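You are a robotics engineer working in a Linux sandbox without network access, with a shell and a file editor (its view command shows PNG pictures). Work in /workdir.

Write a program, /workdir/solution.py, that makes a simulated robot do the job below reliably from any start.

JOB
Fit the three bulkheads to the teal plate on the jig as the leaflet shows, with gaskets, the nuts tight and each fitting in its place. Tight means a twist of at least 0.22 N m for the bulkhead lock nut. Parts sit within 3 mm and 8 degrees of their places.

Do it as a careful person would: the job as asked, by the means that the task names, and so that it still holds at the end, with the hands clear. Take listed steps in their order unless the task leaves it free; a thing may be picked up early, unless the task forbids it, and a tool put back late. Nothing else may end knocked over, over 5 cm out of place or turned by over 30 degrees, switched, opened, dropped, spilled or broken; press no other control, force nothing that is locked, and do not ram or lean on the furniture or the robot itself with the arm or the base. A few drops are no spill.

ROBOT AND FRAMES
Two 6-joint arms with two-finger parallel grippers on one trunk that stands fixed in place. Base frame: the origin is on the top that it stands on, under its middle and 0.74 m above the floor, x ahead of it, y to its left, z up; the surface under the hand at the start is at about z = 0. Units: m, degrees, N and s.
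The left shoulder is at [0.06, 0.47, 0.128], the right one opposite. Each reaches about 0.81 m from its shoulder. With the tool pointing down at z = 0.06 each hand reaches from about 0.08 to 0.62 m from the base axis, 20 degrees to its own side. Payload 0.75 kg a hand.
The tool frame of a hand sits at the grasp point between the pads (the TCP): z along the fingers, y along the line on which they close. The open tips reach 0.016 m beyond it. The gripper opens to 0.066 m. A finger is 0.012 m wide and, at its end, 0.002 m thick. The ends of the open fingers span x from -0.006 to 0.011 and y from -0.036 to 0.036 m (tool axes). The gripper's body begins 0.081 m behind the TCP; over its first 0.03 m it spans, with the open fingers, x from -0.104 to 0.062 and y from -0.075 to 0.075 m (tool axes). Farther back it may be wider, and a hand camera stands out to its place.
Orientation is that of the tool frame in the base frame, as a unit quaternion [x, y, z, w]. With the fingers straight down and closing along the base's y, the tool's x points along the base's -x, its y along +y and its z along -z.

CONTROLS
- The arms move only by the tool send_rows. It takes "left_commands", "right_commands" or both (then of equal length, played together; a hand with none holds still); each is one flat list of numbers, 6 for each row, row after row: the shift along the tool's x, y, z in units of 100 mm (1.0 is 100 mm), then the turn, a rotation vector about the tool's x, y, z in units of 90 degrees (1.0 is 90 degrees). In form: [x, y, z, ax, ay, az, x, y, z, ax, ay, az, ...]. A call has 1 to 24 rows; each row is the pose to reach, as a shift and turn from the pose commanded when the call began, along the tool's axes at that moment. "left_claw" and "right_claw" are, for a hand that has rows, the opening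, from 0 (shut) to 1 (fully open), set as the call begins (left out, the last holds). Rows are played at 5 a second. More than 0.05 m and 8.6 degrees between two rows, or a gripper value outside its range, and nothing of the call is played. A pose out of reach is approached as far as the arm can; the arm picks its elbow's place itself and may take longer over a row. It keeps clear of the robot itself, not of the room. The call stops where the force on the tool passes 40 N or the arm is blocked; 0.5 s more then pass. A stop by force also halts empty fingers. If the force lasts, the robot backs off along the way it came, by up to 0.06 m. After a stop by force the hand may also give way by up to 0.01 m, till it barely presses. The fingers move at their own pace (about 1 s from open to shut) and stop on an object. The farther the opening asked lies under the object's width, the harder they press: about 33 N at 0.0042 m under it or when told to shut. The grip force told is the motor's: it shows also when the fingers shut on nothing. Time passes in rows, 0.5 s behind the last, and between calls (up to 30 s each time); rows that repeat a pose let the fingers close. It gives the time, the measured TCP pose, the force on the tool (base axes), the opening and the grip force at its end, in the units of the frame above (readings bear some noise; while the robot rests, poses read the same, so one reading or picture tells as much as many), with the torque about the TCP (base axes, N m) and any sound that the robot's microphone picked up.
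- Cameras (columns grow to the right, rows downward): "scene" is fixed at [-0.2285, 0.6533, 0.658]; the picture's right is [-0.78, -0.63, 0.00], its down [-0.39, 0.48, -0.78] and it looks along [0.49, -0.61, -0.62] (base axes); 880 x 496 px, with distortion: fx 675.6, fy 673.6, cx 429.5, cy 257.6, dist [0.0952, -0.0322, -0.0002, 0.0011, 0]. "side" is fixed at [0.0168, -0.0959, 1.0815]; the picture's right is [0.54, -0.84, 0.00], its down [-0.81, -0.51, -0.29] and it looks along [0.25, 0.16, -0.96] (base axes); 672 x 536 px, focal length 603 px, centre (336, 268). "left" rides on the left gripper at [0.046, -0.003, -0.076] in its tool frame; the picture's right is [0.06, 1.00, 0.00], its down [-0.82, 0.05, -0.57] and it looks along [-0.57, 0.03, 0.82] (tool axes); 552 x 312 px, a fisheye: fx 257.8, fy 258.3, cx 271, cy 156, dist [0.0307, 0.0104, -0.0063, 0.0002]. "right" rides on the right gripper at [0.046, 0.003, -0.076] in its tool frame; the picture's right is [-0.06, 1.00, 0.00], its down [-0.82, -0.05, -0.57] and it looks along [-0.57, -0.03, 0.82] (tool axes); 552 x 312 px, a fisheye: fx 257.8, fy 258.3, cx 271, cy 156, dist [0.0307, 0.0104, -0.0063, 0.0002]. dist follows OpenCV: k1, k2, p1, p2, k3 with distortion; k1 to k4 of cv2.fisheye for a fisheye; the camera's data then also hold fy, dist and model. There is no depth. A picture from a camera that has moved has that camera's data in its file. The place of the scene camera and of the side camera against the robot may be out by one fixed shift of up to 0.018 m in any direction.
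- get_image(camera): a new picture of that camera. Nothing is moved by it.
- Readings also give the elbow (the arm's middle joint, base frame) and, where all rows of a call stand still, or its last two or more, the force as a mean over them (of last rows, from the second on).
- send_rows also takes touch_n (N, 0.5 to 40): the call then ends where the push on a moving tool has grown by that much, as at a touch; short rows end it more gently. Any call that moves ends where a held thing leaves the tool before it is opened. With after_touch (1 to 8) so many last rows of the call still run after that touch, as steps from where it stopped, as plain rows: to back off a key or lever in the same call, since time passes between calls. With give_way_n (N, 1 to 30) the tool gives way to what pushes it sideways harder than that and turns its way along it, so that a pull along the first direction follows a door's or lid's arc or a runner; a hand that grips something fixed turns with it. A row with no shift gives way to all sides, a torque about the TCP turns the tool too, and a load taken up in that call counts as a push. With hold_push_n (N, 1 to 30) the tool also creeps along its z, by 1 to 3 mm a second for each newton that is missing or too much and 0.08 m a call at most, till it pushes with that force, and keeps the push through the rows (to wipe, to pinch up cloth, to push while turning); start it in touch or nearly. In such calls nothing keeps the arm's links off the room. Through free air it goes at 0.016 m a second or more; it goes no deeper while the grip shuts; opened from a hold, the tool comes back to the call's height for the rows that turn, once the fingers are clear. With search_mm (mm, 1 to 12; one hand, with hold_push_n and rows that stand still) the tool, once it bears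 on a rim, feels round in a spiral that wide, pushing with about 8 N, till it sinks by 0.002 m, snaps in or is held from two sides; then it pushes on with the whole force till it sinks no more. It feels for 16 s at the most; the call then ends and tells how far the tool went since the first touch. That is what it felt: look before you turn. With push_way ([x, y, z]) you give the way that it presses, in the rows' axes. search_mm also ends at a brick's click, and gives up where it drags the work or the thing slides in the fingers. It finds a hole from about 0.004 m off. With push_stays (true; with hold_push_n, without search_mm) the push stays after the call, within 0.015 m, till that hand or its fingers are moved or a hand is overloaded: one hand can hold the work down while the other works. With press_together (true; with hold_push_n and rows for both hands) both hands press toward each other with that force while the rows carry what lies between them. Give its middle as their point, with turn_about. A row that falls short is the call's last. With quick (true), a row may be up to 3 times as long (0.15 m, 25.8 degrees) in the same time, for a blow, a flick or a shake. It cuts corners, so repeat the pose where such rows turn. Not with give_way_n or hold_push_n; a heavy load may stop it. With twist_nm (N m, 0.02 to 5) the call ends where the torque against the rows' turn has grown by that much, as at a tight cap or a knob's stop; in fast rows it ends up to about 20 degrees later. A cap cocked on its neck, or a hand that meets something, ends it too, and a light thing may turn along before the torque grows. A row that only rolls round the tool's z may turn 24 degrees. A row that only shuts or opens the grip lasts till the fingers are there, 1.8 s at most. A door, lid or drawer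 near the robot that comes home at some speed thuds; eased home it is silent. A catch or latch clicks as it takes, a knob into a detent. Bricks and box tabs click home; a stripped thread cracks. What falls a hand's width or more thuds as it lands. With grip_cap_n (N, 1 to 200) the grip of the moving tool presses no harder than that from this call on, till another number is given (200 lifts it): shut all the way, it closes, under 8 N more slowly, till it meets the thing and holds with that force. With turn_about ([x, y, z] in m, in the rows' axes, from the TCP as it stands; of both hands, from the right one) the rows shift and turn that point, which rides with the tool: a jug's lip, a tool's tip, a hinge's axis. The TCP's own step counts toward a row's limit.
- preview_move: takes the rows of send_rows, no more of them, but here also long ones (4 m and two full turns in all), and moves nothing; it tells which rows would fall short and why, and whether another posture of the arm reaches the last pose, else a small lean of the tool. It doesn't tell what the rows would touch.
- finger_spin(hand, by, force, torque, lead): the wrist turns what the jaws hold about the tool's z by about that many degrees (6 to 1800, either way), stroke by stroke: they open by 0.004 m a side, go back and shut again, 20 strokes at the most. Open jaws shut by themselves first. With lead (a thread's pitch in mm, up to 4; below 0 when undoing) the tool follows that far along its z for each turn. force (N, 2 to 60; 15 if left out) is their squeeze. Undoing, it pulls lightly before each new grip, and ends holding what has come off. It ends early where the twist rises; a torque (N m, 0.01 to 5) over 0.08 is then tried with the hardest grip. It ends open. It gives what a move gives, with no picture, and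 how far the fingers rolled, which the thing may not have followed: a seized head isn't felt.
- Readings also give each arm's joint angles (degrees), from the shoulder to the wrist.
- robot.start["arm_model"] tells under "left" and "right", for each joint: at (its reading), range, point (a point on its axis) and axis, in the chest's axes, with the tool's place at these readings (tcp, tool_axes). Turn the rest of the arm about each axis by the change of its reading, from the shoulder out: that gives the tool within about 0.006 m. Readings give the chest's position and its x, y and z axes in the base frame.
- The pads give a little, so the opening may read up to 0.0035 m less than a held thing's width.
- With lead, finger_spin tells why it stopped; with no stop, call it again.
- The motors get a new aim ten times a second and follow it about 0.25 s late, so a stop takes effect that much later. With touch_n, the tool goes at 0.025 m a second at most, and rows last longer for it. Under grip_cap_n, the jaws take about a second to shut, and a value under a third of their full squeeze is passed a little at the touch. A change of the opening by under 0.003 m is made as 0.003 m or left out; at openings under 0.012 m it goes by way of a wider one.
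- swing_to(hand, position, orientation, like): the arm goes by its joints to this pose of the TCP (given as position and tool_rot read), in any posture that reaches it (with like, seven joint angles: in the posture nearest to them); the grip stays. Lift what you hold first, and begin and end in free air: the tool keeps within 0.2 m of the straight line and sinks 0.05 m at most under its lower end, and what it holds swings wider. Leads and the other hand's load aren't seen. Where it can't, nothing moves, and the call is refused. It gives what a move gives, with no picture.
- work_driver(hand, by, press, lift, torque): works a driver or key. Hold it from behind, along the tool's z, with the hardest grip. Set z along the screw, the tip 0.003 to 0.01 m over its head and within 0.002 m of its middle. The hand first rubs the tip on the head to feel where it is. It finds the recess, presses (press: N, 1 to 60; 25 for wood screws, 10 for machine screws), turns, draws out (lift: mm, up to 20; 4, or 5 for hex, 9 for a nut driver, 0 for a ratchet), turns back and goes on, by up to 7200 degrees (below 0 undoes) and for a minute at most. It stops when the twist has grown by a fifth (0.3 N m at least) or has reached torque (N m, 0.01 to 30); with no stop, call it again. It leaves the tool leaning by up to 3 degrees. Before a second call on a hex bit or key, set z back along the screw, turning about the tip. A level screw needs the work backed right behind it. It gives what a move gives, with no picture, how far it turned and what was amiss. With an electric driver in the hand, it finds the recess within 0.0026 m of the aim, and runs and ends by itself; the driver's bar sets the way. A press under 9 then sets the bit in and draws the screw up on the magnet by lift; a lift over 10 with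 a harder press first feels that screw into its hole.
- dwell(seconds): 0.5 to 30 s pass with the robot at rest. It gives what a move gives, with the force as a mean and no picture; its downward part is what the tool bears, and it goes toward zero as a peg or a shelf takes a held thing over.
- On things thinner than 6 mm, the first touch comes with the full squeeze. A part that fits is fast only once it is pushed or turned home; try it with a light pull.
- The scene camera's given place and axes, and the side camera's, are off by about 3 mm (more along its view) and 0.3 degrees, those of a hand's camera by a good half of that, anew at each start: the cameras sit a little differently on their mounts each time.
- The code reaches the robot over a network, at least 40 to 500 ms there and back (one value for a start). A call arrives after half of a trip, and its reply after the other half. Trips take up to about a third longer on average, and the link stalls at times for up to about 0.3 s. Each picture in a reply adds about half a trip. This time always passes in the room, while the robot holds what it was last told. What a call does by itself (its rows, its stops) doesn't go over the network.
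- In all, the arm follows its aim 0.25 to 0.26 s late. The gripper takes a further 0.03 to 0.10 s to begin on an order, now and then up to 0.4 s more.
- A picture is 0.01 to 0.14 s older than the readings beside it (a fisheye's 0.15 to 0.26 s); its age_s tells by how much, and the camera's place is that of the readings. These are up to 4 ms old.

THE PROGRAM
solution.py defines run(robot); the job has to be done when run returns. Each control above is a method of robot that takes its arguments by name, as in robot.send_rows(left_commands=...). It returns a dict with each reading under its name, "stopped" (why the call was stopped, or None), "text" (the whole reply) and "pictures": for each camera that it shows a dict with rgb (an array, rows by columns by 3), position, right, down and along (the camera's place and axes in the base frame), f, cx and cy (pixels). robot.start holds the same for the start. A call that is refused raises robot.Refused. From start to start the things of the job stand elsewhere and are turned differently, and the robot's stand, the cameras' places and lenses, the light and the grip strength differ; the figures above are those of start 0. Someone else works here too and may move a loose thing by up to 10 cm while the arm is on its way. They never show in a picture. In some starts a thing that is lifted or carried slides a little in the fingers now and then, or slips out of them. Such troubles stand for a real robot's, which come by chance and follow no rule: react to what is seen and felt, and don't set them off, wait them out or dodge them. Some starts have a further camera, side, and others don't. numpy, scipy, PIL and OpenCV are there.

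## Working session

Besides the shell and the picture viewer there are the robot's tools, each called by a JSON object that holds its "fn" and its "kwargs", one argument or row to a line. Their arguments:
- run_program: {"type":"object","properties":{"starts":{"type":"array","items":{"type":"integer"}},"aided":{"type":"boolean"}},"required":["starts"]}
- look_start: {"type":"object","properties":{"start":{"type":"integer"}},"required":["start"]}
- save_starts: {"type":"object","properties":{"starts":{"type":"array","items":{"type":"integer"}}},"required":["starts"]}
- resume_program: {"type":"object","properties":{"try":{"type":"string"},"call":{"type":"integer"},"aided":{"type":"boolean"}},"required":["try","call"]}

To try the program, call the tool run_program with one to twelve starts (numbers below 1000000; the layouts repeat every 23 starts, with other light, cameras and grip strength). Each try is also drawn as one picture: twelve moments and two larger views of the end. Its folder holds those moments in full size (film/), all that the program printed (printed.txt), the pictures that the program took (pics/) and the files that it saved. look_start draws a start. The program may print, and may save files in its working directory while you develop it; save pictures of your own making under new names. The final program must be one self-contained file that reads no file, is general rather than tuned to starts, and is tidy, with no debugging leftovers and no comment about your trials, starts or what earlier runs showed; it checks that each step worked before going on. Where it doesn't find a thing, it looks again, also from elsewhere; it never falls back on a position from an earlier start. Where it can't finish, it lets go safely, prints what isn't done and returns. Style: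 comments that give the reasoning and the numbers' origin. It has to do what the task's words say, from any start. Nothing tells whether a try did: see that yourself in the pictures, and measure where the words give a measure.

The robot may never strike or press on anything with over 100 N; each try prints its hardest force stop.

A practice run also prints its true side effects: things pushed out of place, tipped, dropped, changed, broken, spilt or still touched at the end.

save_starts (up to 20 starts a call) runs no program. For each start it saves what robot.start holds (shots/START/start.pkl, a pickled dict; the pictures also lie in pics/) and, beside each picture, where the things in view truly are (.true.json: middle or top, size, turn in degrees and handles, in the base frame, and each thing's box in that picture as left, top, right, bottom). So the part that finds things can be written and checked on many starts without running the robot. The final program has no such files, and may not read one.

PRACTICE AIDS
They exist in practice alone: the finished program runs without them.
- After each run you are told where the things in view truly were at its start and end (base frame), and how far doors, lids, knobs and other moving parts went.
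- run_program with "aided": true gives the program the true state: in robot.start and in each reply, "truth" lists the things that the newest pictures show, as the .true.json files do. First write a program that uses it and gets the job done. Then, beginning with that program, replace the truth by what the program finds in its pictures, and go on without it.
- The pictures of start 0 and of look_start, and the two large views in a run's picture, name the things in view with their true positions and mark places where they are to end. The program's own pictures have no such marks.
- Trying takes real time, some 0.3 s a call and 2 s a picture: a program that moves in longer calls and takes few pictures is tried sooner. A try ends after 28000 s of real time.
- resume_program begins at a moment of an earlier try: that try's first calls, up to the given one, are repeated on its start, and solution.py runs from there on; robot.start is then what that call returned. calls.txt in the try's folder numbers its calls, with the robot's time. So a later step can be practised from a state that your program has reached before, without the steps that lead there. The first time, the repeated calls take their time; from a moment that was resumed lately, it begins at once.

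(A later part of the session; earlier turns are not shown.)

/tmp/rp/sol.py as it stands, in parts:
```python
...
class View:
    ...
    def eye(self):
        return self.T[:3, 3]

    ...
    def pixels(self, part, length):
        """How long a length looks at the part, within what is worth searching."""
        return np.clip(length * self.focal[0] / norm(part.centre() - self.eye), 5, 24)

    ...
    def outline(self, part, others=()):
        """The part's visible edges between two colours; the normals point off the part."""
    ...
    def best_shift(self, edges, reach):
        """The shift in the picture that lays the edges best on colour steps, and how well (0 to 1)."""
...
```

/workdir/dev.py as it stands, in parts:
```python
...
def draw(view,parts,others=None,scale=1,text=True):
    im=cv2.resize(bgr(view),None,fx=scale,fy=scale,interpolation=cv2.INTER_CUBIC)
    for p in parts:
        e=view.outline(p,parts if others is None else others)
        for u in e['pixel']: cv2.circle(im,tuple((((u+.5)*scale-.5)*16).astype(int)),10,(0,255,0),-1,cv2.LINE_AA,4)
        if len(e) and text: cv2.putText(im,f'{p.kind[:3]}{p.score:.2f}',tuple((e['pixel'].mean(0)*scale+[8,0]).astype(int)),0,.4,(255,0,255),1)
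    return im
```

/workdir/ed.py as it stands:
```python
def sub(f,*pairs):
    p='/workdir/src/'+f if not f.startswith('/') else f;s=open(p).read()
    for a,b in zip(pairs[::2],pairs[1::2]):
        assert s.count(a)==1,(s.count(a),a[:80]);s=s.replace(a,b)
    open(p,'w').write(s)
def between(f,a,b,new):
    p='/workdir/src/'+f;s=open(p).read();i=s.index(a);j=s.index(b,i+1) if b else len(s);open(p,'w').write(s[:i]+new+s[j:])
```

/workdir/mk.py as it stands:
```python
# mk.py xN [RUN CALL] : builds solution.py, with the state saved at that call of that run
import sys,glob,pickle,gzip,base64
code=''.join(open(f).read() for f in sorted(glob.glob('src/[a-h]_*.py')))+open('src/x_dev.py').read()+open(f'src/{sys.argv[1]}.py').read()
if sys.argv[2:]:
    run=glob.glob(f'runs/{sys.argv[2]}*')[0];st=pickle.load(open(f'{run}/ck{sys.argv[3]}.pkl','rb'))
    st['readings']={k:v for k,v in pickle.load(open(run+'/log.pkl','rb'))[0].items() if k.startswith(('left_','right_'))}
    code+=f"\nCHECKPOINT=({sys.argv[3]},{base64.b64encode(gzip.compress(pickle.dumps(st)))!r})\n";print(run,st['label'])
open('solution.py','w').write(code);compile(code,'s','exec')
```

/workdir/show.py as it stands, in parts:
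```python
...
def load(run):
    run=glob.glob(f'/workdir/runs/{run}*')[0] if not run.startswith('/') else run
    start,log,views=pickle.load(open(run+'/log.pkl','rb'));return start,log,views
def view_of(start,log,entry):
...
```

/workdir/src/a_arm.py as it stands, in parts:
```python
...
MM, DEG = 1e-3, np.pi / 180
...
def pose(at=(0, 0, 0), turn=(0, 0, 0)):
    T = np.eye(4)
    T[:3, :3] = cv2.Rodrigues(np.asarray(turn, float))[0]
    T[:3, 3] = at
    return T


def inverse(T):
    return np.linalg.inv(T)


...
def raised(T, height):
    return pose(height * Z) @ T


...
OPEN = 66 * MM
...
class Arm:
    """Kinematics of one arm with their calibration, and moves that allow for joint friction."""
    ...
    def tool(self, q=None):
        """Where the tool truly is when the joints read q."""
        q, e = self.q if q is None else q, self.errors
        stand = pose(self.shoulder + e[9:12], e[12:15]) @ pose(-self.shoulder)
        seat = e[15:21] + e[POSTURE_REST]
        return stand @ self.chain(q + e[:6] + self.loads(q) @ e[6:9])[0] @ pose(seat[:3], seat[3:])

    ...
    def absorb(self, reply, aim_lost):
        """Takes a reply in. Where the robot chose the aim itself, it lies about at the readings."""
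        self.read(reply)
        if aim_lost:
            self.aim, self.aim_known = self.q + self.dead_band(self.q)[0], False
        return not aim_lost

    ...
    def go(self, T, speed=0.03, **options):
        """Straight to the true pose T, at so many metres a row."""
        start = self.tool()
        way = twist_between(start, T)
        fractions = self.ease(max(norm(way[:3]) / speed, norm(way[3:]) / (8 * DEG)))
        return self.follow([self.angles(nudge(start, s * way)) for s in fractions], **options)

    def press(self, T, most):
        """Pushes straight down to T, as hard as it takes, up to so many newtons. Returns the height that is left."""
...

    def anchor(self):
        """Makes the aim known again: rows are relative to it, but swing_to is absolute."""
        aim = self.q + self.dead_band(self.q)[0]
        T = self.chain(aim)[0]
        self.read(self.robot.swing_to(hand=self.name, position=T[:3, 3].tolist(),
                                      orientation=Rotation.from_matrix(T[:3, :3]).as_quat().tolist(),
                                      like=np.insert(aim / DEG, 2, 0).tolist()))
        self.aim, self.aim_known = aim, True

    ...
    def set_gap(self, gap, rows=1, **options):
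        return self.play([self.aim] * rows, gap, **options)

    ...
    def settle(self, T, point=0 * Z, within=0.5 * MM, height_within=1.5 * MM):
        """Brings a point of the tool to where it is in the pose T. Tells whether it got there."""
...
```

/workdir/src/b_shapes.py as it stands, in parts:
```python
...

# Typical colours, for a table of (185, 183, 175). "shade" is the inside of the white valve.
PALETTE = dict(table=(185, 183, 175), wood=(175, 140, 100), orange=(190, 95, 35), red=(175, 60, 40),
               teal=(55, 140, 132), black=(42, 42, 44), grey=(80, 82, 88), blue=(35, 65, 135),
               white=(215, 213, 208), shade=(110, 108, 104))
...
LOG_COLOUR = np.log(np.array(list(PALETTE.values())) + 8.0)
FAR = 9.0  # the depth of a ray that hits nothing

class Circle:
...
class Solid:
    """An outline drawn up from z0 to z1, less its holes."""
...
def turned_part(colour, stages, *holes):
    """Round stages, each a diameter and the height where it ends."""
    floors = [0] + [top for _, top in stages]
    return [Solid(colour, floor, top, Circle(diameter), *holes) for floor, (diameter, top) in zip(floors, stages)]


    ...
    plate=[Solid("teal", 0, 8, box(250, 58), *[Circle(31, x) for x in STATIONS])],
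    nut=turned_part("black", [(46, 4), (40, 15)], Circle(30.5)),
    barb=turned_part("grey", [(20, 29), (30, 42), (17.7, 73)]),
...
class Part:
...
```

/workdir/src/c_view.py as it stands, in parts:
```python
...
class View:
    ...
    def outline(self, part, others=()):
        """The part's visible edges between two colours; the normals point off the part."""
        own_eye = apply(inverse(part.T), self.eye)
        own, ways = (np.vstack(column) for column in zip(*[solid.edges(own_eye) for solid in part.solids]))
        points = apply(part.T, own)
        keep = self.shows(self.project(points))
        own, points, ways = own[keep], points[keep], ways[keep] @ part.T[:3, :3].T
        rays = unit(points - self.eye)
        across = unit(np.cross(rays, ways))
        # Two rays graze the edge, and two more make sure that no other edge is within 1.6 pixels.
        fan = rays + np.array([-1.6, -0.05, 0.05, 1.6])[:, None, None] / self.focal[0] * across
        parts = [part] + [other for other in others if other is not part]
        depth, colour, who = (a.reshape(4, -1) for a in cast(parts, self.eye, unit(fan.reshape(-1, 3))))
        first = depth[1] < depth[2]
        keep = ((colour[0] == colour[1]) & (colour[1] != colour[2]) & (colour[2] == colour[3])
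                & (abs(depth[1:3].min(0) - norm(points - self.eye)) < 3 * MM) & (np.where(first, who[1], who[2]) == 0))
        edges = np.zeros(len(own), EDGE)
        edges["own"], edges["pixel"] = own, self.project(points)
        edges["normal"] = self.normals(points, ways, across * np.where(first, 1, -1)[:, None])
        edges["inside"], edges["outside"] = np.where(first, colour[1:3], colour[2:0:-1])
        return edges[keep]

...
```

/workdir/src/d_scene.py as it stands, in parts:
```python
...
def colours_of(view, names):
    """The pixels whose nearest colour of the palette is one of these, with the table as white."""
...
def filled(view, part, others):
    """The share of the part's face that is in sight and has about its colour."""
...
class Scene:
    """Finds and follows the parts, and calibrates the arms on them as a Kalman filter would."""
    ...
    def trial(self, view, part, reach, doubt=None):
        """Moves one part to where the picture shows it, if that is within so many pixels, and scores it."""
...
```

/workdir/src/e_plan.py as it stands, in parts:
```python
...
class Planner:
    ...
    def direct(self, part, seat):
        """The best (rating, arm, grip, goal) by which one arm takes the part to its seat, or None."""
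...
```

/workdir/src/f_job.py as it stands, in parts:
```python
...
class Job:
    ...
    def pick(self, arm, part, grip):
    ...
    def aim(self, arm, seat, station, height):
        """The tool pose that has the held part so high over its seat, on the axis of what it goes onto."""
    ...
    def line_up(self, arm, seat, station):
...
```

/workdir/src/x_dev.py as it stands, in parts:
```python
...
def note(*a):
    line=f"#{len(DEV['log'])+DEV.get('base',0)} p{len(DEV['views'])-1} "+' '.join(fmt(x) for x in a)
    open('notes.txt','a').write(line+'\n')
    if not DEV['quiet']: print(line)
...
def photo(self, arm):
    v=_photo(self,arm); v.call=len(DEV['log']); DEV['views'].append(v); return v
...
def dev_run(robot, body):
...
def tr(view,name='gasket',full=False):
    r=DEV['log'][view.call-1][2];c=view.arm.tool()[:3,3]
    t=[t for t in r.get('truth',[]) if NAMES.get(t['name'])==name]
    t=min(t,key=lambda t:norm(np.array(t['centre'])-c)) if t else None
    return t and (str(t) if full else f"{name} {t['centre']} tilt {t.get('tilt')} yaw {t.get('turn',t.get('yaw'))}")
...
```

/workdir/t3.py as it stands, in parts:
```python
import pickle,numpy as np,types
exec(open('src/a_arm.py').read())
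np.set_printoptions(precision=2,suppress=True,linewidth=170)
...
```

View /workdir/v/a.png

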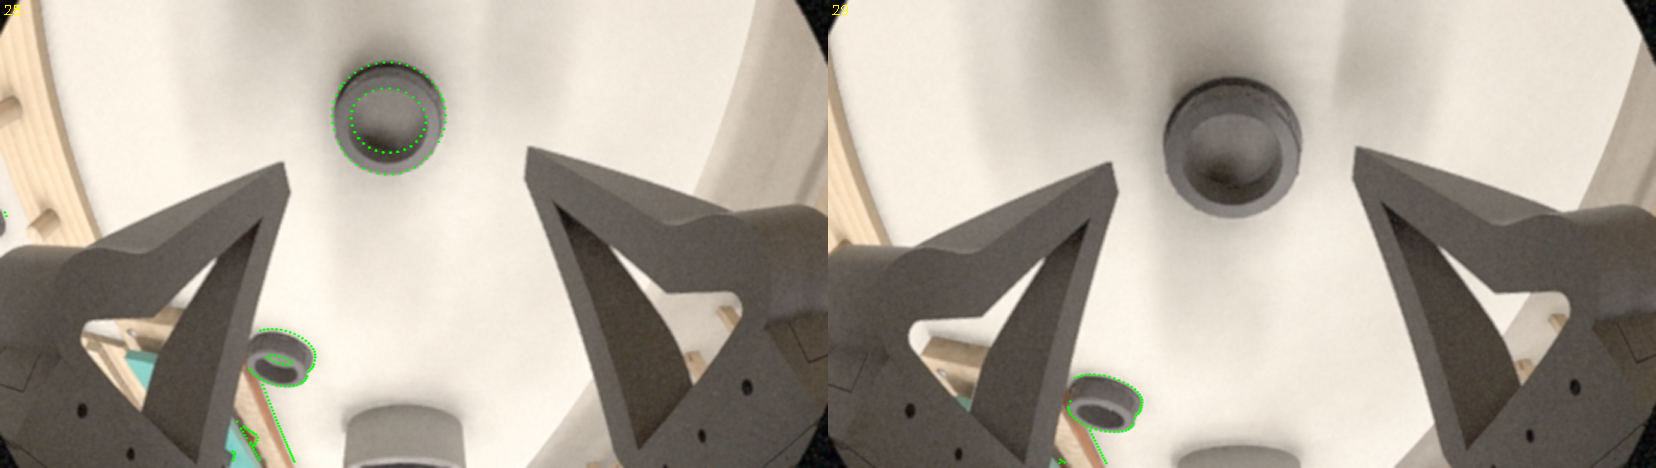

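```bash
cd /workdir && cat t5.py; python - <<'E'
from ed import *
sub('b_shapes.py','''    nut=turned_part("black", [(46, 4), (40, 15)], Circle(30.5)),''','''    nut=turned_part("black", [(46, 4), (40, 15)], Circle(30.5)) + [Solid("shade", 0.1, 0.2, Circle(30.5))],''',
'''"shade" is the inside of the white valve.''','''"shade" is the inside of the valve or of a nut.''',
'''FAR = 9.0''','''MURKY = np.isin(list(PALETTE), ("black", "grey", "shade"))  # gloss and shadow make these alike
FAR = 9.0''')
sub('c_view.py','''(colour[2] == colour[3])
''','''(colour[2] == colour[3]) & ~MURKY[colour[1:3]].all(0)
''')
E
time python t5.py 2>&1 | tail -30
```

```text
from dev import *
exec(source())
def report(S,st):
    T=[(k,c,t) for k,c,t in truth(st) if k in COUNT];used=set();out=[]
    for p in sorted(S.loose,key=lambda p:p.kind):
        d=[norm((c-p.centre())[:2]) if k==p.kind else 9 for k,c,t in T];i=int(np.argmin(d))
        if d[i]<.025: used.add(i);out.append(f'{p.kind[:3]}{"" if upright(p) else "_"} {d[i]*1e3:.0f}/{p.score:.2f}')
        else: out.append(f'FALSE {p.kind}{"" if upright(p) else "_"}{p.centre()[:2]}/{p.score:.2f}')
    print('  ',', '.join(out),'| MISSED',[(k,c[:2]) for i,(k,c,t) in enumerate(T) if i not in used])
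if __name__=='__main__':
  for run in sorted(glob.glob('runs/010_*')):
    L=pickle.load(open(run+'/log.pkl','rb'));st=int(run.split('start')[1])
    if sys.argv[1:] and str(st) not in sys.argv[1:]: continue
    robot=types.SimpleNamespace(start=L[0][2]);arms=[Arm(robot,h) for h in('left','right')];S=Scene(robot,arms);V=[];t0=time.time();out=[]
    for _,h,r,q,gap in L[1:]:
        a=arms[h=='right'];a.q=q;a.gap=gap;robot.get_image=lambda camera:r
        v=S.photo(a);V.append(v)
        if hasattr(v,'dbg') and h=='right' and len(V)<10: print(h,v.dbg)
    for v in V:
        if not S.jig: S.place(v);S.find_jig(v)
    for v in V:
        S.jig.score=0;S.place(v);ok=S.calibrate(v);out.append(f'{S.jig.score:.2f}')
    for v in V: S.place(v)
    t1=time.time();sc,S.leaflet=find_leaflet(V);t2=time.time()
    t=[c for k,c,t in truth(st) if k=='leaflet']
    print(st,' '.join(out),S.jig.T[:2,3]*1e3,[a.mount is not a.given_mount for a in arms],'leaf',round(sc,2),(S.leaflet.mean(0)-t[0]+.0165*X)*1e3 if t else '')
    S.notice(V)
    report(S,st);print('   t',round(t1-t0),round(t2-t1),round(time.time()-t2))
    mont([draw(v,[S.jig]+S.loose) for v in V],f'v/s{st}.png',4,.85)
1 0.00 0.81 0.58 0.76 0.81 0.64 0.00 0.00 0.65 0.44 0.73 0.75 0.61 0.00 [163.97   0.8 ] [True, True] leaf 0.82 [ 5.02  7.17 -0.5 ]
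   bar 10/0.85, bul 5/0.98, bul 5/0.96, bul 5/0.96, gas 6/0.78, gas 5/0.77, gas 6/0.80, nut 8/0.97, nut 7/0.92, nut 8/0.97, pip 16/0.85, pla 3/0.88, val 5/0.67 | MISSED []
   t 1 1 5
12 0.00 0.73 0.69 0.79 0.00 0.68 0.00 0.00 0.80 0.54 0.82 0.74 0.57 0.00 [ 208.62 -152.21] [True, True] leaf 0.8 [ 8.03 -4.55 -0.5 ]
   bar 1/0.97, bul 2/0.97, bul 4/0.94, bul 3/0.96, gas 2/0.81, gas 2/0.86, gas 2/0.85, nut 1/0.96, nut 2/0.99, nut 2/0.98, pip 6/0.98, pla 2/0.85, val 3/0.77 | MISSED []
   t 1 1 6
15 0.00 0.78 0.65 0.85 0.82 0.65 0.00 0.00 0.76 0.56 0.76 0.59 0.64 0.00 [199.95 -53.28] [True, True] leaf 0.63 
   bar 9/0.89, bul 7/0.97, bul 7/0.91, bul 7/0.99, gas 8/0.80, gas 8/0.77, gas 9/0.84, nut 9/0.99, nut 9/0.97, nut 11/0.97, pip_ 10/0.91, pla 7/0.60, val 9/0.72 | MISSED []
   t 2 1 6
17 0.00 0.77 0.73 0.74 0.74 0.63 0.00 0.00 0.61 0.58 0.71 0.76 0.61 0.00 [214.82  52.1 ] [True, True] leaf 0.76 [ 6.29 11.22 -0.5 ]
   FALSE barb[0.31 0.22]/0.71, bar 10/0.92, bul 7/0.98, bul 6/0.97, bul 7/0.94, gas 7/0.84, gas 8/0.84, gas 8/0.78, nut 9/0.96, nut 9/0.96, nut 11/0.99, pip 10/0.97, pla 6/0.81, val 10/0.73 | MISSED []
   t 2 1 6
2 0.00 0.81 0.68 0.78 0.87 0.71 0.00 0.00 0.69 0.59 0.75 0.91 0.61 0.00 [203.08  -2.28] [True, True] leaf 0.75 [-2.61 -4.64 -0.5 ]
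   bar 6/0.95, bul 4/0.95, bul 4/0.96, bul 2/0.96, gas 6/0.85, gas 6/0.84, gas 4/0.79, nut 6/0.98, nut 7/0.98, nut 6/0.99, pip 7/0.96, pla 4/0.80, val 4/0.73 | MISSED []
   t 2 1 6
3 0.00 0.81 0.67 0.79 0.80 0.63 0.00 0.00 0.70 0.58 0.68 0.83 0.64 0.00 [210.22  -0.71] [True, True] leaf 0.79 [-0.5 -1.5 -0.5]
   bar 7/0.78, bul 2/0.97, bul 2/0.96, bul 2/0.99, gas 4/0.82, gas 4/0.80, gas 3/0.84, nut 4/0.95, nut 4/0.99, nut 3/0.97, pip 3/0.98, pla 2/0.67 | MISSED [('valve', array([ 0.07, -0.34]))]
   t 2 1 7
7 0.00 0.74 0.64 0.81 0.00 0.67 0.00 0.00 0.80 0.59 0.80 0.70 0.63 0.00 [ 212.39 -153.27] [True, True] leaf 0.74 [10.35 -7.3  -0.5 ]
   FALSE barb[0.29 0.2 ]/0.71, bar 16/0.81, bul 11/0.91, bul 10/0.95, bul 7/0.94, gas 6/0.82, gas 5/0.85, gas 5/0.86, nut 4/0.99, nut 3/0.98, nut 3/0.98, pip 7/0.98, pla 8/0.93, val 19/0.66 | MISSED []
   t 5 1 5
9 0.00 0.76 0.74 0.80 0.74 0.63 0.00 0.00 0.62 0.56 0.74 0.83 0.61 0.00 [211.31  53.35] [True, True] leaf 0.78 [ 0.55  8.56 -0.5 ]
   bar 15/0.93, bul 6/0.96, bul 2/0.95, FALSE bulkhead[ 0.07 -0.39]/0.64, bul 1/0.93, gas 6/0.81, gas 7/0.79, gas 7/0.72, nut 9/0.96, nut 8/0.95, nut 12/0.99, pip 9/0.97, pla 5/0.79, val_ 14/0.32 | MISSED []
   t 2 1 8
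real	1m16.766s
user	1m16.471s
sys	0m0.912s
```

```bash
cd /workdir && python mk.py x11 019 279
```

```text
runs/019_start1 nuts
```

{"fn": "resume_program", "kwargs": {
  "try": "019_start1",
  "call": 279,
  "aided": true
}}

```text
start 1: the program ran to its end; ended at 564 s after 7 calls; force stops 0; side effects: none; picture: runs/020_start1/film.png
truly, at the start (base frame, m): bulkhead plate middle [0.193, 0.333, 0.024], turned -95.0 degrees; small bulkhead middle [0.044, 0.118, 0.016], turned 116.0 degrees; bulkhead gasket middle [0.264, 0.078, 0.019], turned -94.0 degrees; small bulkhead middle [0.328, 0.153, 0.016], turned -93.0 degrees; bulkhead gasket middle [0.26, 0.008, 0.019], turned -94.0 degrees; small bulkhead middle [0.329, 0.301, 0.016], turned 3.0 degrees; bulkhead gasket middle [0.255, -0.062, 0.019], turned -94.0 degrees; drain valve middle [0.41, -0.297, 0.044], turned 104.0 degrees; overflow pipe middle [0.132, -0.359, 0.048], turned 140.0 degrees; return barb middle [0.281, -0.418, 0.037], turned -34.0 degrees; bulkhead lock nut middle [0.023, -0.265, 0.008], turned 172.0 degrees; bulkhead lock nut middle [0.09, -0.104, 0.008], turned 158.0 degrees; bulkhead lock nut middle [0.319, -0.207, 0.008], turned -73.0 degrees; bulkhead leaflet middle [0.487, 0.096, 0.133], turned -94.0 degrees; gasket board middle [0.26, 0.008, 0.009], turned -94.0 degrees; fitting board middle [0.225, -0.28, 0.014], turned -90.0 degrees
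truly, at the end (base frame, m): bulkhead plate middle [0.159, -0.001, 0.034], turned -90.0 degrees; small bulkhead middle [0.158, 0.0, 0.034], turned 90.0 degrees; small bulkhead middle [0.159, -0.085, 0.034], turned -150.0 degrees; small bulkhead middle [0.158, 0.085, 0.034], turned -30.0 degrees; drain valve middle [0.41, -0.297, 0.044], turned 104.0 degrees; overflow pipe middle [0.132, -0.359, 0.048], turned 140.0 degrees; return barb middle [0.281, -0.418, 0.037], turned -34.0 degrees; bulkhead lock nut middle [0.023, -0.265, 0.008], turned 172.0 degrees; bulkhead lock nut middle [0.09, -0.104, 0.008], turned 158.0 degrees; bulkhead lock nut middle [0.319, -0.207, 0.008], turned -73.0 degrees; fitting board middle [0.225, -0.28, 0.014], turned -90.0 degrees; plate rest middle [0.193, 0.333, 0.01], turned -95.0 degrees; gasket board middle [0.26, 0.008, 0.009], turned -94.0 degrees
Traceback (most recent call last):
  File "solution.py", line 1585, in dev_run
    try: body(job)
         ~~~~^^^^^
  File "solution.py", line 1603, in body
    job.pick(arm,part,grip);note(tr(DEV['views'][-1],'nut'),(arm.hold[:3,3])*1e3)
    ~~~~~~~~^^^^^^^^^^^^^^^
  File "solution.py", line 1363, in pick
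    self.look_closely(arm, part)
    ~~~~~~~~~~~~~~~~~^^^^^^^^^^^
  File "solution.py", line 1354, in look_closely
    raise Lost(part)
<run_path>.Lost: the nut is not where it should be
```

```bash
cd /workdir && cat runs/020*/notes.txt | cut -c1-420
```

```text
#279 p-1 plan 2 right 1.98 h98/l0 h75/l0
Traceback (most recent call last):
  File "solution.py", line 1585, in dev_run
    try: body(job)
         ~~~~^^^^^
  File "solution.py", line 1603, in body
    job.pick(arm,part,grip);note(tr(DEV['views'][-1],'nut'),(arm.hold[:3,3])*1e3)
    ~~~~~~~~^^^^^^^^^^^^^^^
  File "solution.py", line 1363, in pick
    self.look_closely(arm, part)
    ~~~~~~~~~~~~~~~~~^^^^^^^^^^^
  File "solution.py", line 1354, in look_closely
    raise Lost(part)
<run_path>.Lost: the nut is not where it should be
```

```bash
cd /workdir && cat > t11.py <<'E'
from show import *
start,log,views=load('020');ck=pickle.load(open('runs/019_start1/ck279.pkl','rb'))
start={**start,'pictures':ck['pictures']}
robot=types.SimpleNamespace(start=start);arms=[Arm(robot,h) for h in('left','right')];S=Scene(robot,arms);S.doubt=ck['doubt']
for i in (0,1):
    v,parts=view_of(start,log,views[i]);v.arm=arms[1]
    if i==0: nut=min([p for p in parts if p.kind=='nut'],key=lambda p:p.T[1,3])
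    for kind,h in (('nut',0),('bulkhead',0),('bulkhead',20),('bulkhead',40)):
        p=Part(kind,nut.T@pose(turn=h*DEG*Z));e=v.outline(p);b=v.best_shift(e,v.pixels(p,.012))
        print(i,kind,h,len(e),b,round(S.trial(v,p,v.pixels(p,.012)),2),p.T[:3,3]*1e3,round(filled(v,p,[]),2))
    p=Part('nut',nut.T);S.trial(v,p,20);im=draw(v,[p],scale=4,text=False)[150:650,850:1350];colours_of(v,['black'])
    cv2.imwrite(f'v/n{i}.png',im);print(np.unique(v.colours[60:140,235:305],return_counts=True))
cv2.imwrite('v/a.png',np.hstack([cv2.imread(f'v/n{i}.png') for i in (0,1)]))
E
python t11.py
```

```text
0 nut 0 81 (array([-0.34,  1.16]), np.float64(0.5793315198432921)) 0.59 [  30.68 -265.89    0.26] 1.0
0 bulkhead 0 52 (array([ 0.09, -1.41]), np.float64(0.6914219787817925)) 0.45 [  30.4  -267.34    0.24] 1.0
0 bulkhead 20 52 (array([ 0.09, -1.41]), np.float64(0.684520283871368)) 0.45 [  30.3  -267.28    0.22] 0.99
0 bulkhead 40 53 (array([ 0.09, -1.41]), np.float64(0.6748792196269352)) 0.44 [  30.6  -267.27    0.24] 1.0
(array([0, 5, 6, 9]), array([1791, 2361,  799,  649]))
1 nut 0 90 (array([0., 0.]), np.float64(0.49948704345271666)) 0.4 [  30.43 -266.04    0.24] 1.0
1 bulkhead 0 52 (array([ 1.5, -3. ]), np.float64(0.4817667842537933)) 0.29 [  30.21 -267.92    0.18] 0.98
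1 bulkhead 20 52 (array([ 1.5, -3. ]), np.float64(0.5961974445308174)) 0.38 [  30.16 -267.9     0.22] 0.99
1 bulkhead 40 52 (array([ 0., -3.]), np.float64(0.54272290388119)) 0.3 [  30.55 -267.84    0.22] 0.99
(array([0, 5, 6, 9]), array([  27, 5157,  335,   81]))
```

View /workdir/v/a.png

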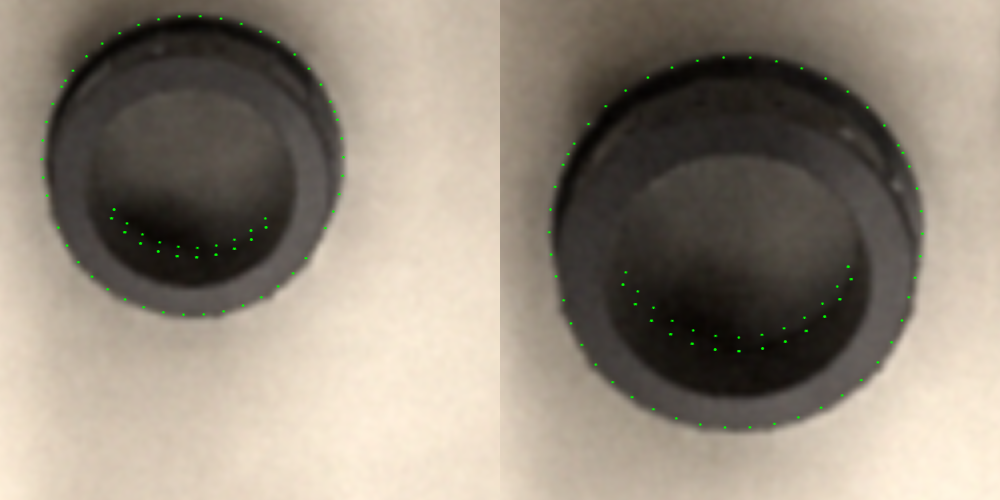

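```bash
cd /workdir && python - <<'E'
from ed import *
sub('b_shapes.py','''(40, 15)], Circle(30.5)) + [Solid("shade", 0.1, 0.2, Circle(30.5))],''','''(40, 15)]) + [Solid("shade", 15, 15.1, Circle(30.5))],''')
E
python t11.py | grep -v array.\\[0; python mk.py x11 019 279
```

```text
0 nut 0 49 (array([-0.34, -0.34]), np.float64(0.9097694023731728)) 0.89 [  30.75 -266.07    0.27] 1.0
0 bulkhead 0 52 (array([ 0.09, -1.41]), np.float64(0.6914219787817925)) 0.45 [  30.4  -267.34    0.24] 1.0
0 bulkhead 20 52 (array([ 0.09, -1.41]), np.float64(0.684520283871368)) 0.45 [  30.3  -267.28    0.22] 0.99
0 bulkhead 40 53 (array([ 0.09, -1.41]), np.float64(0.6748792196269352)) 0.44 [  30.6  -267.27    0.24] 1.0
1 bulkhead 0 52 (array([ 1.5, -3. ]), np.float64(0.4817667842537933)) 0.29 [  30.21 -267.92    0.18] 0.98
1 bulkhead 20 52 (array([ 1.5, -3. ]), np.float64(0.5961974445308174)) 0.38 [  30.16 -267.9     0.22] 0.99
1 bulkhead 40 52 (array([ 0., -3.]), np.float64(0.54272290388119)) 0.3 [  30.55 -267.84    0.22] 0.99
runs/019_start1 nuts
```

{"fn": "resume_program", "kwargs": {
  "try": "019_start1",
  "call": 279,
  "aided": true
}}

```text
start 1: the program ran to its end; ended at 753 s after 42 calls; force stops 0; side effects: bh plate is still touched; bh nut is still touched; picture: runs/021_start1/film.png
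truly, at the start (base frame, m): bulkhead plate middle [0.193, 0.333, 0.024], turned -95.0 degrees; small bulkhead middle [0.044, 0.118, 0.016], turned 116.0 degrees; bulkhead gasket middle [0.264, 0.078, 0.019], turned -94.0 degrees; small bulkhead middle [0.328, 0.153, 0.016], turned -93.0 degrees; bulkhead gasket middle [0.26, 0.008, 0.019], turned -94.0 degrees; small bulkhead middle [0.329, 0.301, 0.016], turned 3.0 degrees; bulkhead gasket middle [0.255, -0.062, 0.019], turned -94.0 degrees; drain valve middle [0.41, -0.297, 0.044], turned 104.0 degrees; overflow pipe middle [0.132, -0.359, 0.048], turned 140.0 degrees; return barb middle [0.281, -0.418, 0.037], turned -34.0 degrees; bulkhead lock nut middle [0.023, -0.265, 0.008], turned 172.0 degrees; bulkhead lock nut middle [0.09, -0.104, 0.008], turned 158.0 degrees; bulkhead lock nut middle [0.319, -0.207, 0.008], turned -73.0 degrees; bulkhead leaflet middle [0.487, 0.096, 0.133], turned -94.0 degrees; gasket board middle [0.26, 0.008, 0.009], turned -94.0 degrees; fitting board middle [0.225, -0.28, 0.014], turned -90.0 degrees
truly, at the end (base frame, m): bulkhead plate middle [0.158, -0.001, 0.035], turned -91.0 degrees; small bulkhead middle [0.159, 0.0, 0.034], turned 90.0 degrees; small bulkhead middle [0.157, -0.085, 0.035], turned -151.0 degrees; small bulkhead middle [0.159, 0.085, 0.034], turned -30.0 degrees; bulkhead gasket middle [0.158, 0.0, 0.028], turned -77.0 degrees; drain valve middle [0.41, -0.297, 0.044], turned 104.0 degrees; overflow pipe middle [0.132, -0.359, 0.048], turned 140.0 degrees; return barb middle [0.281, -0.418, 0.037], turned -34.0 degrees; bulkhead lock nut middle [0.157, -0.085, 0.046], turned -177.0 degrees; bulkhead lock nut middle [0.09, -0.104, 0.008], turned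 158.0 degrees; bulkhead lock nut middle [0.319, -0.207, 0.008], turned -73.0 degrees; gasket board middle [0.26, 0.008, 0.009], turned -94.0 degrees; fitting board middle [0.225, -0.28, 0.014], turned -90.0 degrees; plate rest middle [0.193, 0.333, 0.01], turned -95.0 degrees; bulkhead leaflet middle [0.487, 0.096, 0.133], turned -94.0 degrees
```

```bash
cd /workdir && cat runs/021*/notes.txt | cut -c1-420
```

```text
#279 p-1 plan 2 right 1.98 h98/l0 h75/l0
#289 p1 gripped nut 38.50 29.70 [-0.222 0.516 0.003]
#291 p2 hold 0.45 0.90 [0.8 -0.2 -0.5 0.0 -0.9 0.0]
#291 p2 nut [0.023, -0.266, 0.038] tilt 0 yaw 173.0 [1.0 -0.2 21.5]
#294 p3 calibrated [0.350 0.671 0.163]
#294 p3 line up True 0.83 0.84 [-0.8 0.6 -20.9 0.1 0.0 -0.4]
#297 p4 calibrated [0.1 1.2 -0.2]
#297 p4 line up True 0.83 0.84 [0.4 -0.9 -0.3 -0.2 -0.0 -0.3]
#299 p5 calibrated [0.1 1.4 -0.1]
#299 p5 line up True 0.84 0.84 [0.1 -0.2 -0.2 0.1 -0.1 -0.2]
#300 p5 press 0 [0.1 0.1 11.7 0.1 0.0 -0.1] [0.3 1.7 -0.6]
#301 p5 press 0 [-0.2 -0.2 6.7 -0.1 0.1 0.3] [-0.5 -2.3 -1.2]
#302 p5 press 0 [-0.0 0.7 6.3 0.4 -0.1 0.1] [-0.5 -1.2 4.1]
#303 p5 press 5 [-0.1 0.8 6.2 0.5 0.0 0.0] [0.3 1.7 11.2]
#305 p6 left 6.19 nut [0.158, -0.084, 0.051] tilt 0 yaw 150.0
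#306 p6  None ['stopped', 'text', 't', 'fingers rolled', 'strokes', 'truth', 'pictures']
#307 p7 [163.5 -83.1 62.6] [75.3 15.0 102.5 -2.3 64.4 1.6] 66.00 nut [0.158, -0.085, 0.049] tilt 0 yaw 152.0
#308 p7  None ['stopped', 'text', 't', 'fingers rolled', 'strokes', 'truth', 'pictures']
#309 p8 [163.6 -83.7 63.9] [75.2 14.7 102.6 -2.2 64.5 0.7] 66.00 nut [0.158, -0.085, 0.047] tilt 0 yaw 153.0
#310 p8 STOP finger_spin the grip shut on nothing
#310 p8  the grip shut on nothing ['stopped', 'text', 't', 'fingers rolled', 'strokes', 'truth', 'pictures']
#311 p9 [168.5 -86.6 53.5] [74.4 15.8 103.3 -1.1 63.2 171.2] 50.30 nut [0.157, -0.085, 0.046] tilt 2 yaw -177.0
#312 p9 STOP finger_spin the jaws are shut, and hold nothing
#312 p9  the jaws are shut, and hold nothing ['stopped', 'text', 't', 'fingers rolled', 'strokes', 'truth', 'pictures']
#313 p10 [168.4 -86.6 53.5] [74.5 15.8 103.3 -1.1 63.2 171.1] 50.30 nut [0.157, -0.085, 0.046] tilt 2 yaw -177.0
#314 p10 STOP finger_spin the jaws are shut, and hold nothing
#314 p10  the jaws are shut, and hold nothing ['stopped', 'text', 't', 'fingers rolled', 'strokes', 'truth', 'pictures']
#315 p11 [168.4 -86.7 53.4] [74.4 15.8 103.3 -1.1 63.2 171.0] 50.30 nut [0.157, -0.085, 0.046] tilt 2 yaw -177.0
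#316 p11 STOP finger_spin the jaws are shut, and hold nothing
#316 p11  the jaws are shut, and hold nothing ['stopped', 'text', 't', 'fingers rolled', 'strokes', 'truth', 'pictures']
#317 p12 [168.4 -86.6 53.5] [74.5 15.8 103.2 -1.1 63.3 171.0] 50.30 nut [0.157, -0.085, 0.046] tilt 2 yaw -177.0
#318 p12 STOP finger_spin the jaws are shut, and hold nothing
#318 p12  the jaws are shut, and hold nothing ['stopped', 'text', 't', 'fingers rolled', 'strokes', 'truth', 'pictures']
#319 p13 [168.4 -86.7 53.4] [74.4 15.8 103.2 -1.1 63.3 170.9] 50.30 nut [0.157, -0.085, 0.046] tilt 2 yaw -177.0
#320 p13 STOP finger_spin the jaws are shut, and hold nothing
#320 p13  the jaws are shut, and hold nothing ['stopped', 'text', 't', 'fingers rolled', 'strokes', 'truth', 'pictures']
#321 p14 [168.5 -86.7 53.5] [74.4 15.8 103.2 -1.1 63.4 171.0] 50.30 nut [0.157, -0.085, 0.046] tilt 2 yaw -177.0
```

```bash
cd /workdir && python - <<'E'
import pickle
s,log,v=pickle.load(open('runs/021_start1/log.pkl','rb'))
for n,k,r in log:
    if n=='finger_spin': print({a:r[a] for a in r if a in('t','fingers rolled','strokes','right_contact_force','right_torque','right_finger_force','right_position')}); last=r
print([r for n,k,r in log if n=='finger_spin'][0]['text'][-560:])
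E
python show.py 021 5,6,7,8,9 1.4 3 90,20,460,290 r g
```

```text
{'t': 630.7, 'right_position': [0.1669, -0.0901, 0.0645], 'right_contact_force': [-0.4, -1.2, 0.1], 'right_torque': [0.1, 0.03, -0.03], 'right_finger_force': 0.0, 'fingers rolled': 360.0, 'strokes': 4}
{'t': 676.1, 'right_position': [0.167, -0.0907, 0.0658], 'right_contact_force': [1.6, 5.1, 1.9], 'right_torque': [-0.19, 0.14, -0.02], 'right_finger_force': 0.0, 'fingers rolled': 360.0, 'strokes': 4}
{'t': 736.1, 'right_position': [0.1688, -0.0921, 0.0553], 'right_contact_force': [0.8, 3.8, 4.0], 'right_torque': [-0.11, 0.09, 0.18], 'right_finger_force': 14.4, 'fingers rolled': 330.0, 'strokes': 3}
{'t': 739.4, 'right_position': [0.1687, -0.0921, 0.0554], 'right_contact_force': [1.2, -0.5, 1.9], 'right_torque': [0.24, 0.14, 0.14], 'right_finger_force': 15.6, 'fingers rolled': 0.0, 'strokes': 0}
{'t': 742.5, 'right_position': [0.1687, -0.0922, 0.0553], 'right_contact_force': [-0.7, 2.1, 2.7], 'right_torque': [-0.13, 0.07, 0.16], 'right_finger_force': 15.6, 'fingers rolled': 0.0, 'strokes': 0}
{'t': 745.6, 'right_position': [0.1687, -0.0921, 0.0554], 'right_contact_force': [-1.5, -4.4, 0.5], 'right_torque': [0.33, 0.08, 0.08], 'right_finger_force': 15.4, 'fingers rolled': 0.0, 'strokes': 0}
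{'t': 748.7, 'right_position': [0.1687, -0.0922, 0.0553], 'right_contact_force': [-0.5, 1.3, 3.5], 'right_torque': [-0.16, 0.02, 0.13], 'right_finger_force': 15.5, 'fingers rolled': 0.0, 'strokes': 0}
{'t': 751.9, 'right_position': [0.1688, -0.0922, 0.0554], 'right_contact_force': [-1.2, -3.2, 0.2], 'right_torque': [0.27, 0.09, 0.08], 'right_finger_force': 16.2, 'fingers rolled': 0.0, 'strokes': 0}
-22.5, 0.0, 108.1, -0.5, 94.9, -8.8]
left_elbow: [0.001, 0.4631, 0.4278]
right_position: [0.1669, -0.0901, 0.0645]
right_tool_rot: [-0.607, 0.795, -0.024, -0.001]
right_contact_force: [-0.4, -1.2, 0.1]
right_mean force: [-0.64, -1.78, -0.46]
right_torque: [0.1, 0.03, -0.03]
right_finger_gap: 0.066
right_finger_force: 0.0
right_joint angles: [75.3, 15.0, 0.0, 102.6, -2.3, 64.4, 1.6]
right_elbow: [0.094, -0.3391, 0.4021]
chest position: [0.0001, -0.0001, 0.128]
chest axes: [[1.0, 0.0, 0.0], [0.0, 1.0, 0.0], [0.0, 0.0, 1.0]]
fingers rolled: 360.0
strokes: 4
```

View /workdir/v/a.png

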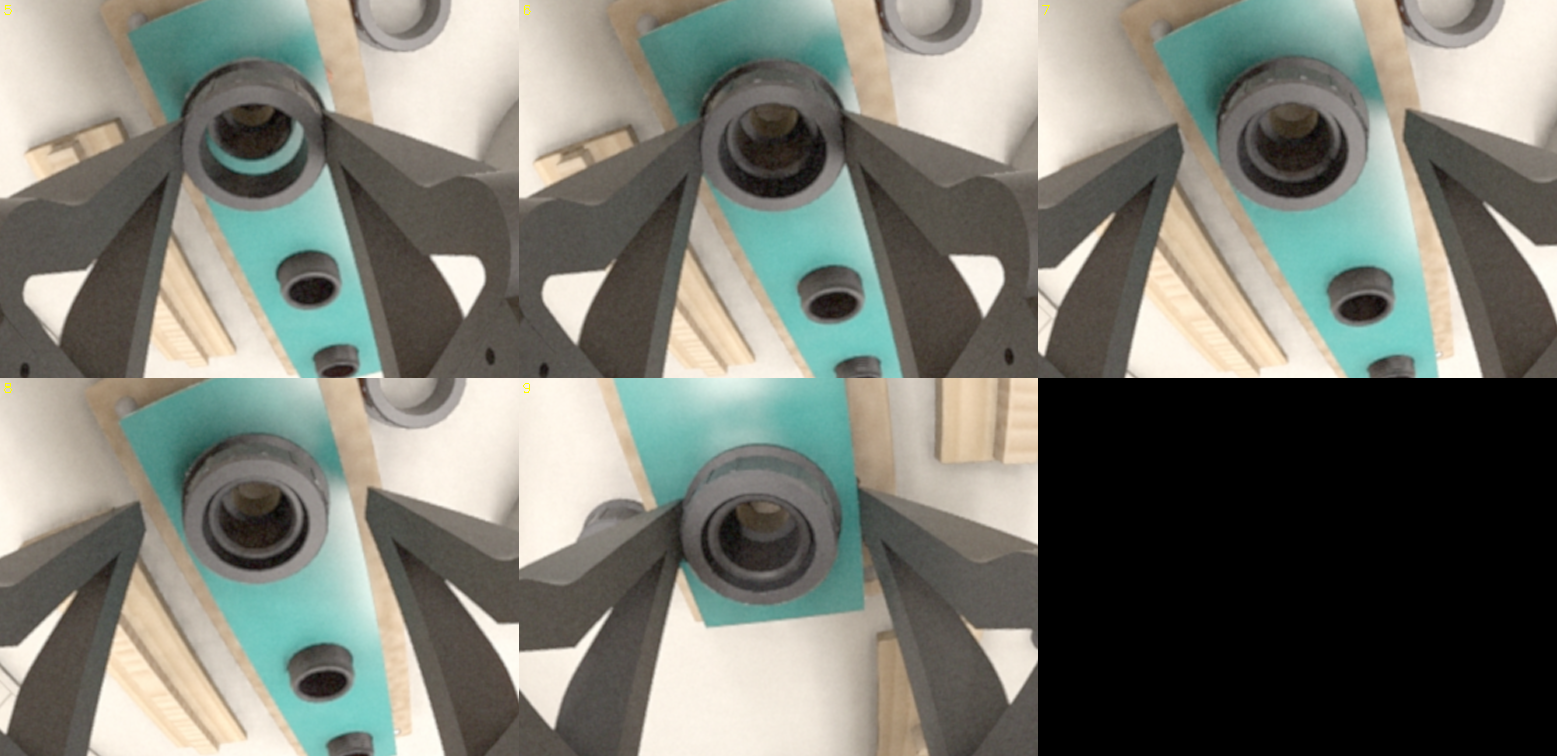

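```bash
cd /workdir && python - <<'E'
from ed import *
sub('a_arm.py',"    def anchor(self):",'''    def roll(self, angle, pace, gap=None, **options):
        """Turns the last joint alone, clockwise from above, by so much a row. A new gap is waited for."""
        turns = np.r_[np.zeros(0 if gap is None else 3), np.linspace(0, angle, int(abs(angle) / pace) + 2)[1:], angle, angle]
        options[self.name + "_commands"] = np.outer(turns / (90 * DEG), np.eye(6)[5]).ravel().tolist()
        if gap is not None:
            options[self.name + "_claw"] = gap / OPEN
        reply = self.robot.send_rows(**options)
        self.aim = self.aim - self.side * angle * np.eye(6)[5]
        return self.absorb(reply, reply["stopped"])

    def twist(self):
        return self.reply[self.name + "_torque"][2]

    def anchor(self):''')
E
cat > src/x12.py <<'E'
def body(job):
    S=job.scene
    k=2;seat=job.seat('nut',k)
    plans=[(p,part) for part in S.loose if part.kind=='nut' for p in [job.planner.direct(part,S.jig.T@seat)] if p]
    (r,arm,grip,goal),part=max(plans,key=lambda e:e[0][0])
    seat=inverse(S.jig.T)@goal
    job.pick(arm,part,grip)
    job.line_up(arm,seat,k)
    left=arm.press(job.aim(arm,seat,k,38*MM),0);note('left',left*1e3)
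    arm.held=None;axis=(arm.tool()@arm.hold)[:2,3];z=arm.tool()[2,3];turned=0
    def st(w): note(w,turned/DEG,(arm.tool()[:3,3]-np.r_[axis,z])*1e3,arm.q[5]/DEG,arm.gap*1e3,arm.reply[arm.name+'_finger_force'],arm.reply[arm.name+'_contact_force'],'tw',arm.twist())
    for i in range(9):
        q=arm.q[5];ok=arm.roll(min(170*DEG,85*DEG+arm.side*q),20*DEG,0,grip_cap_n=10,twist_nm=.15);turned+=abs(arm.q[5]-q);st('fwd')
        if not ok: break
        arm.roll(-170*DEG,22*DEG,49*MM);st('back')
        T=arm.tool();T[:3,3]=np.r_[axis,z-turned/(2*np.pi)*2*MM];arm.settle(T,0*Z,1*MM,1*MM)
    note(tr(S.photo(arm),'nut'))
    arm.roll(-60*DEG,22*DEG,49*MM);st('back')
    arm.roll(0,1,0,grip_cap_n=200);st('shut')
    for i in range(24):
        arm.roll((1 if i<8 else 4)*DEG,1*DEG);st('slow')
        if 'crack' in arm.reply['text']: note(arm.reply['text'][-200:]);break
        if i%4==3: note(tr(S.photo(arm),'nut'))
    arm.set_gap(OPEN,3);arm.go(raised(arm.tool(),.04))
def run(robot): dev_run(robot,body)
E
python mk.py x12 019 279
```

```text
runs/019_start1 nuts
```

{"fn": "resume_program", "kwargs": {
  "try": "019_start1",
  "call": 279,
  "aided": true
}}

```text
start 1: the program ran to its end; ended at 735 s after 80 calls; force stops 0; side effects: none; picture: runs/022_start1/film.png
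truly, at the start (base frame, m): bulkhead plate middle [0.193, 0.333, 0.024], turned -95.0 degrees; small bulkhead middle [0.044, 0.118, 0.016], turned 116.0 degrees; bulkhead gasket middle [0.264, 0.078, 0.019], turned -94.0 degrees; small bulkhead middle [0.328, 0.153, 0.016], turned -93.0 degrees; bulkhead gasket middle [0.26, 0.008, 0.019], turned -94.0 degrees; small bulkhead middle [0.329, 0.301, 0.016], turned 3.0 degrees; bulkhead gasket middle [0.255, -0.062, 0.019], turned -94.0 degrees; drain valve middle [0.41, -0.297, 0.044], turned 104.0 degrees; overflow pipe middle [0.132, -0.359, 0.048], turned 140.0 degrees; return barb middle [0.281, -0.418, 0.037], turned -34.0 degrees; bulkhead lock nut middle [0.023, -0.265, 0.008], turned 172.0 degrees; bulkhead lock nut middle [0.09, -0.104, 0.008], turned 158.0 degrees; bulkhead lock nut middle [0.319, -0.207, 0.008], turned -73.0 degrees; bulkhead leaflet middle [0.487, 0.096, 0.133], turned -94.0 degrees; gasket board middle [0.26, 0.008, 0.009], turned -94.0 degrees; fitting board middle [0.225, -0.28, 0.014], turned -90.0 degrees
truly, at the end (base frame, m): bulkhead plate middle [0.157, 0.0, 0.034], turned -90.0 degrees; small bulkhead middle [0.157, 0.0, 0.034], turned 90.0 degrees; small bulkhead middle [0.158, -0.085, 0.034], turned -153.0 degrees; small bulkhead middle [0.157, 0.085, 0.034], turned -30.0 degrees; drain valve middle [0.41, -0.297, 0.044], turned 104.0 degrees; overflow pipe middle [0.132, -0.359, 0.048], turned 140.0 degrees; return barb middle [0.281, -0.418, 0.037], turned -34.0 degrees; bulkhead lock nut middle [0.158, -0.085, 0.045], turned 135.0 degrees; bulkhead lock nut middle [0.09, -0.104, 0.008], turned 158.0 degrees; bulkhead lock nut middle [0.319, -0.207, 0.008], turned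 -73.0 degrees; gasket board middle [0.26, 0.008, 0.009], turned -94.0 degrees; fitting board middle [0.225, -0.28, 0.014], turned -90.0 degrees; plate rest middle [0.193, 0.333, 0.01], turned -95.0 degrees; bulkhead leaflet middle [0.487, 0.096, 0.133], turned -94.0 degrees
```

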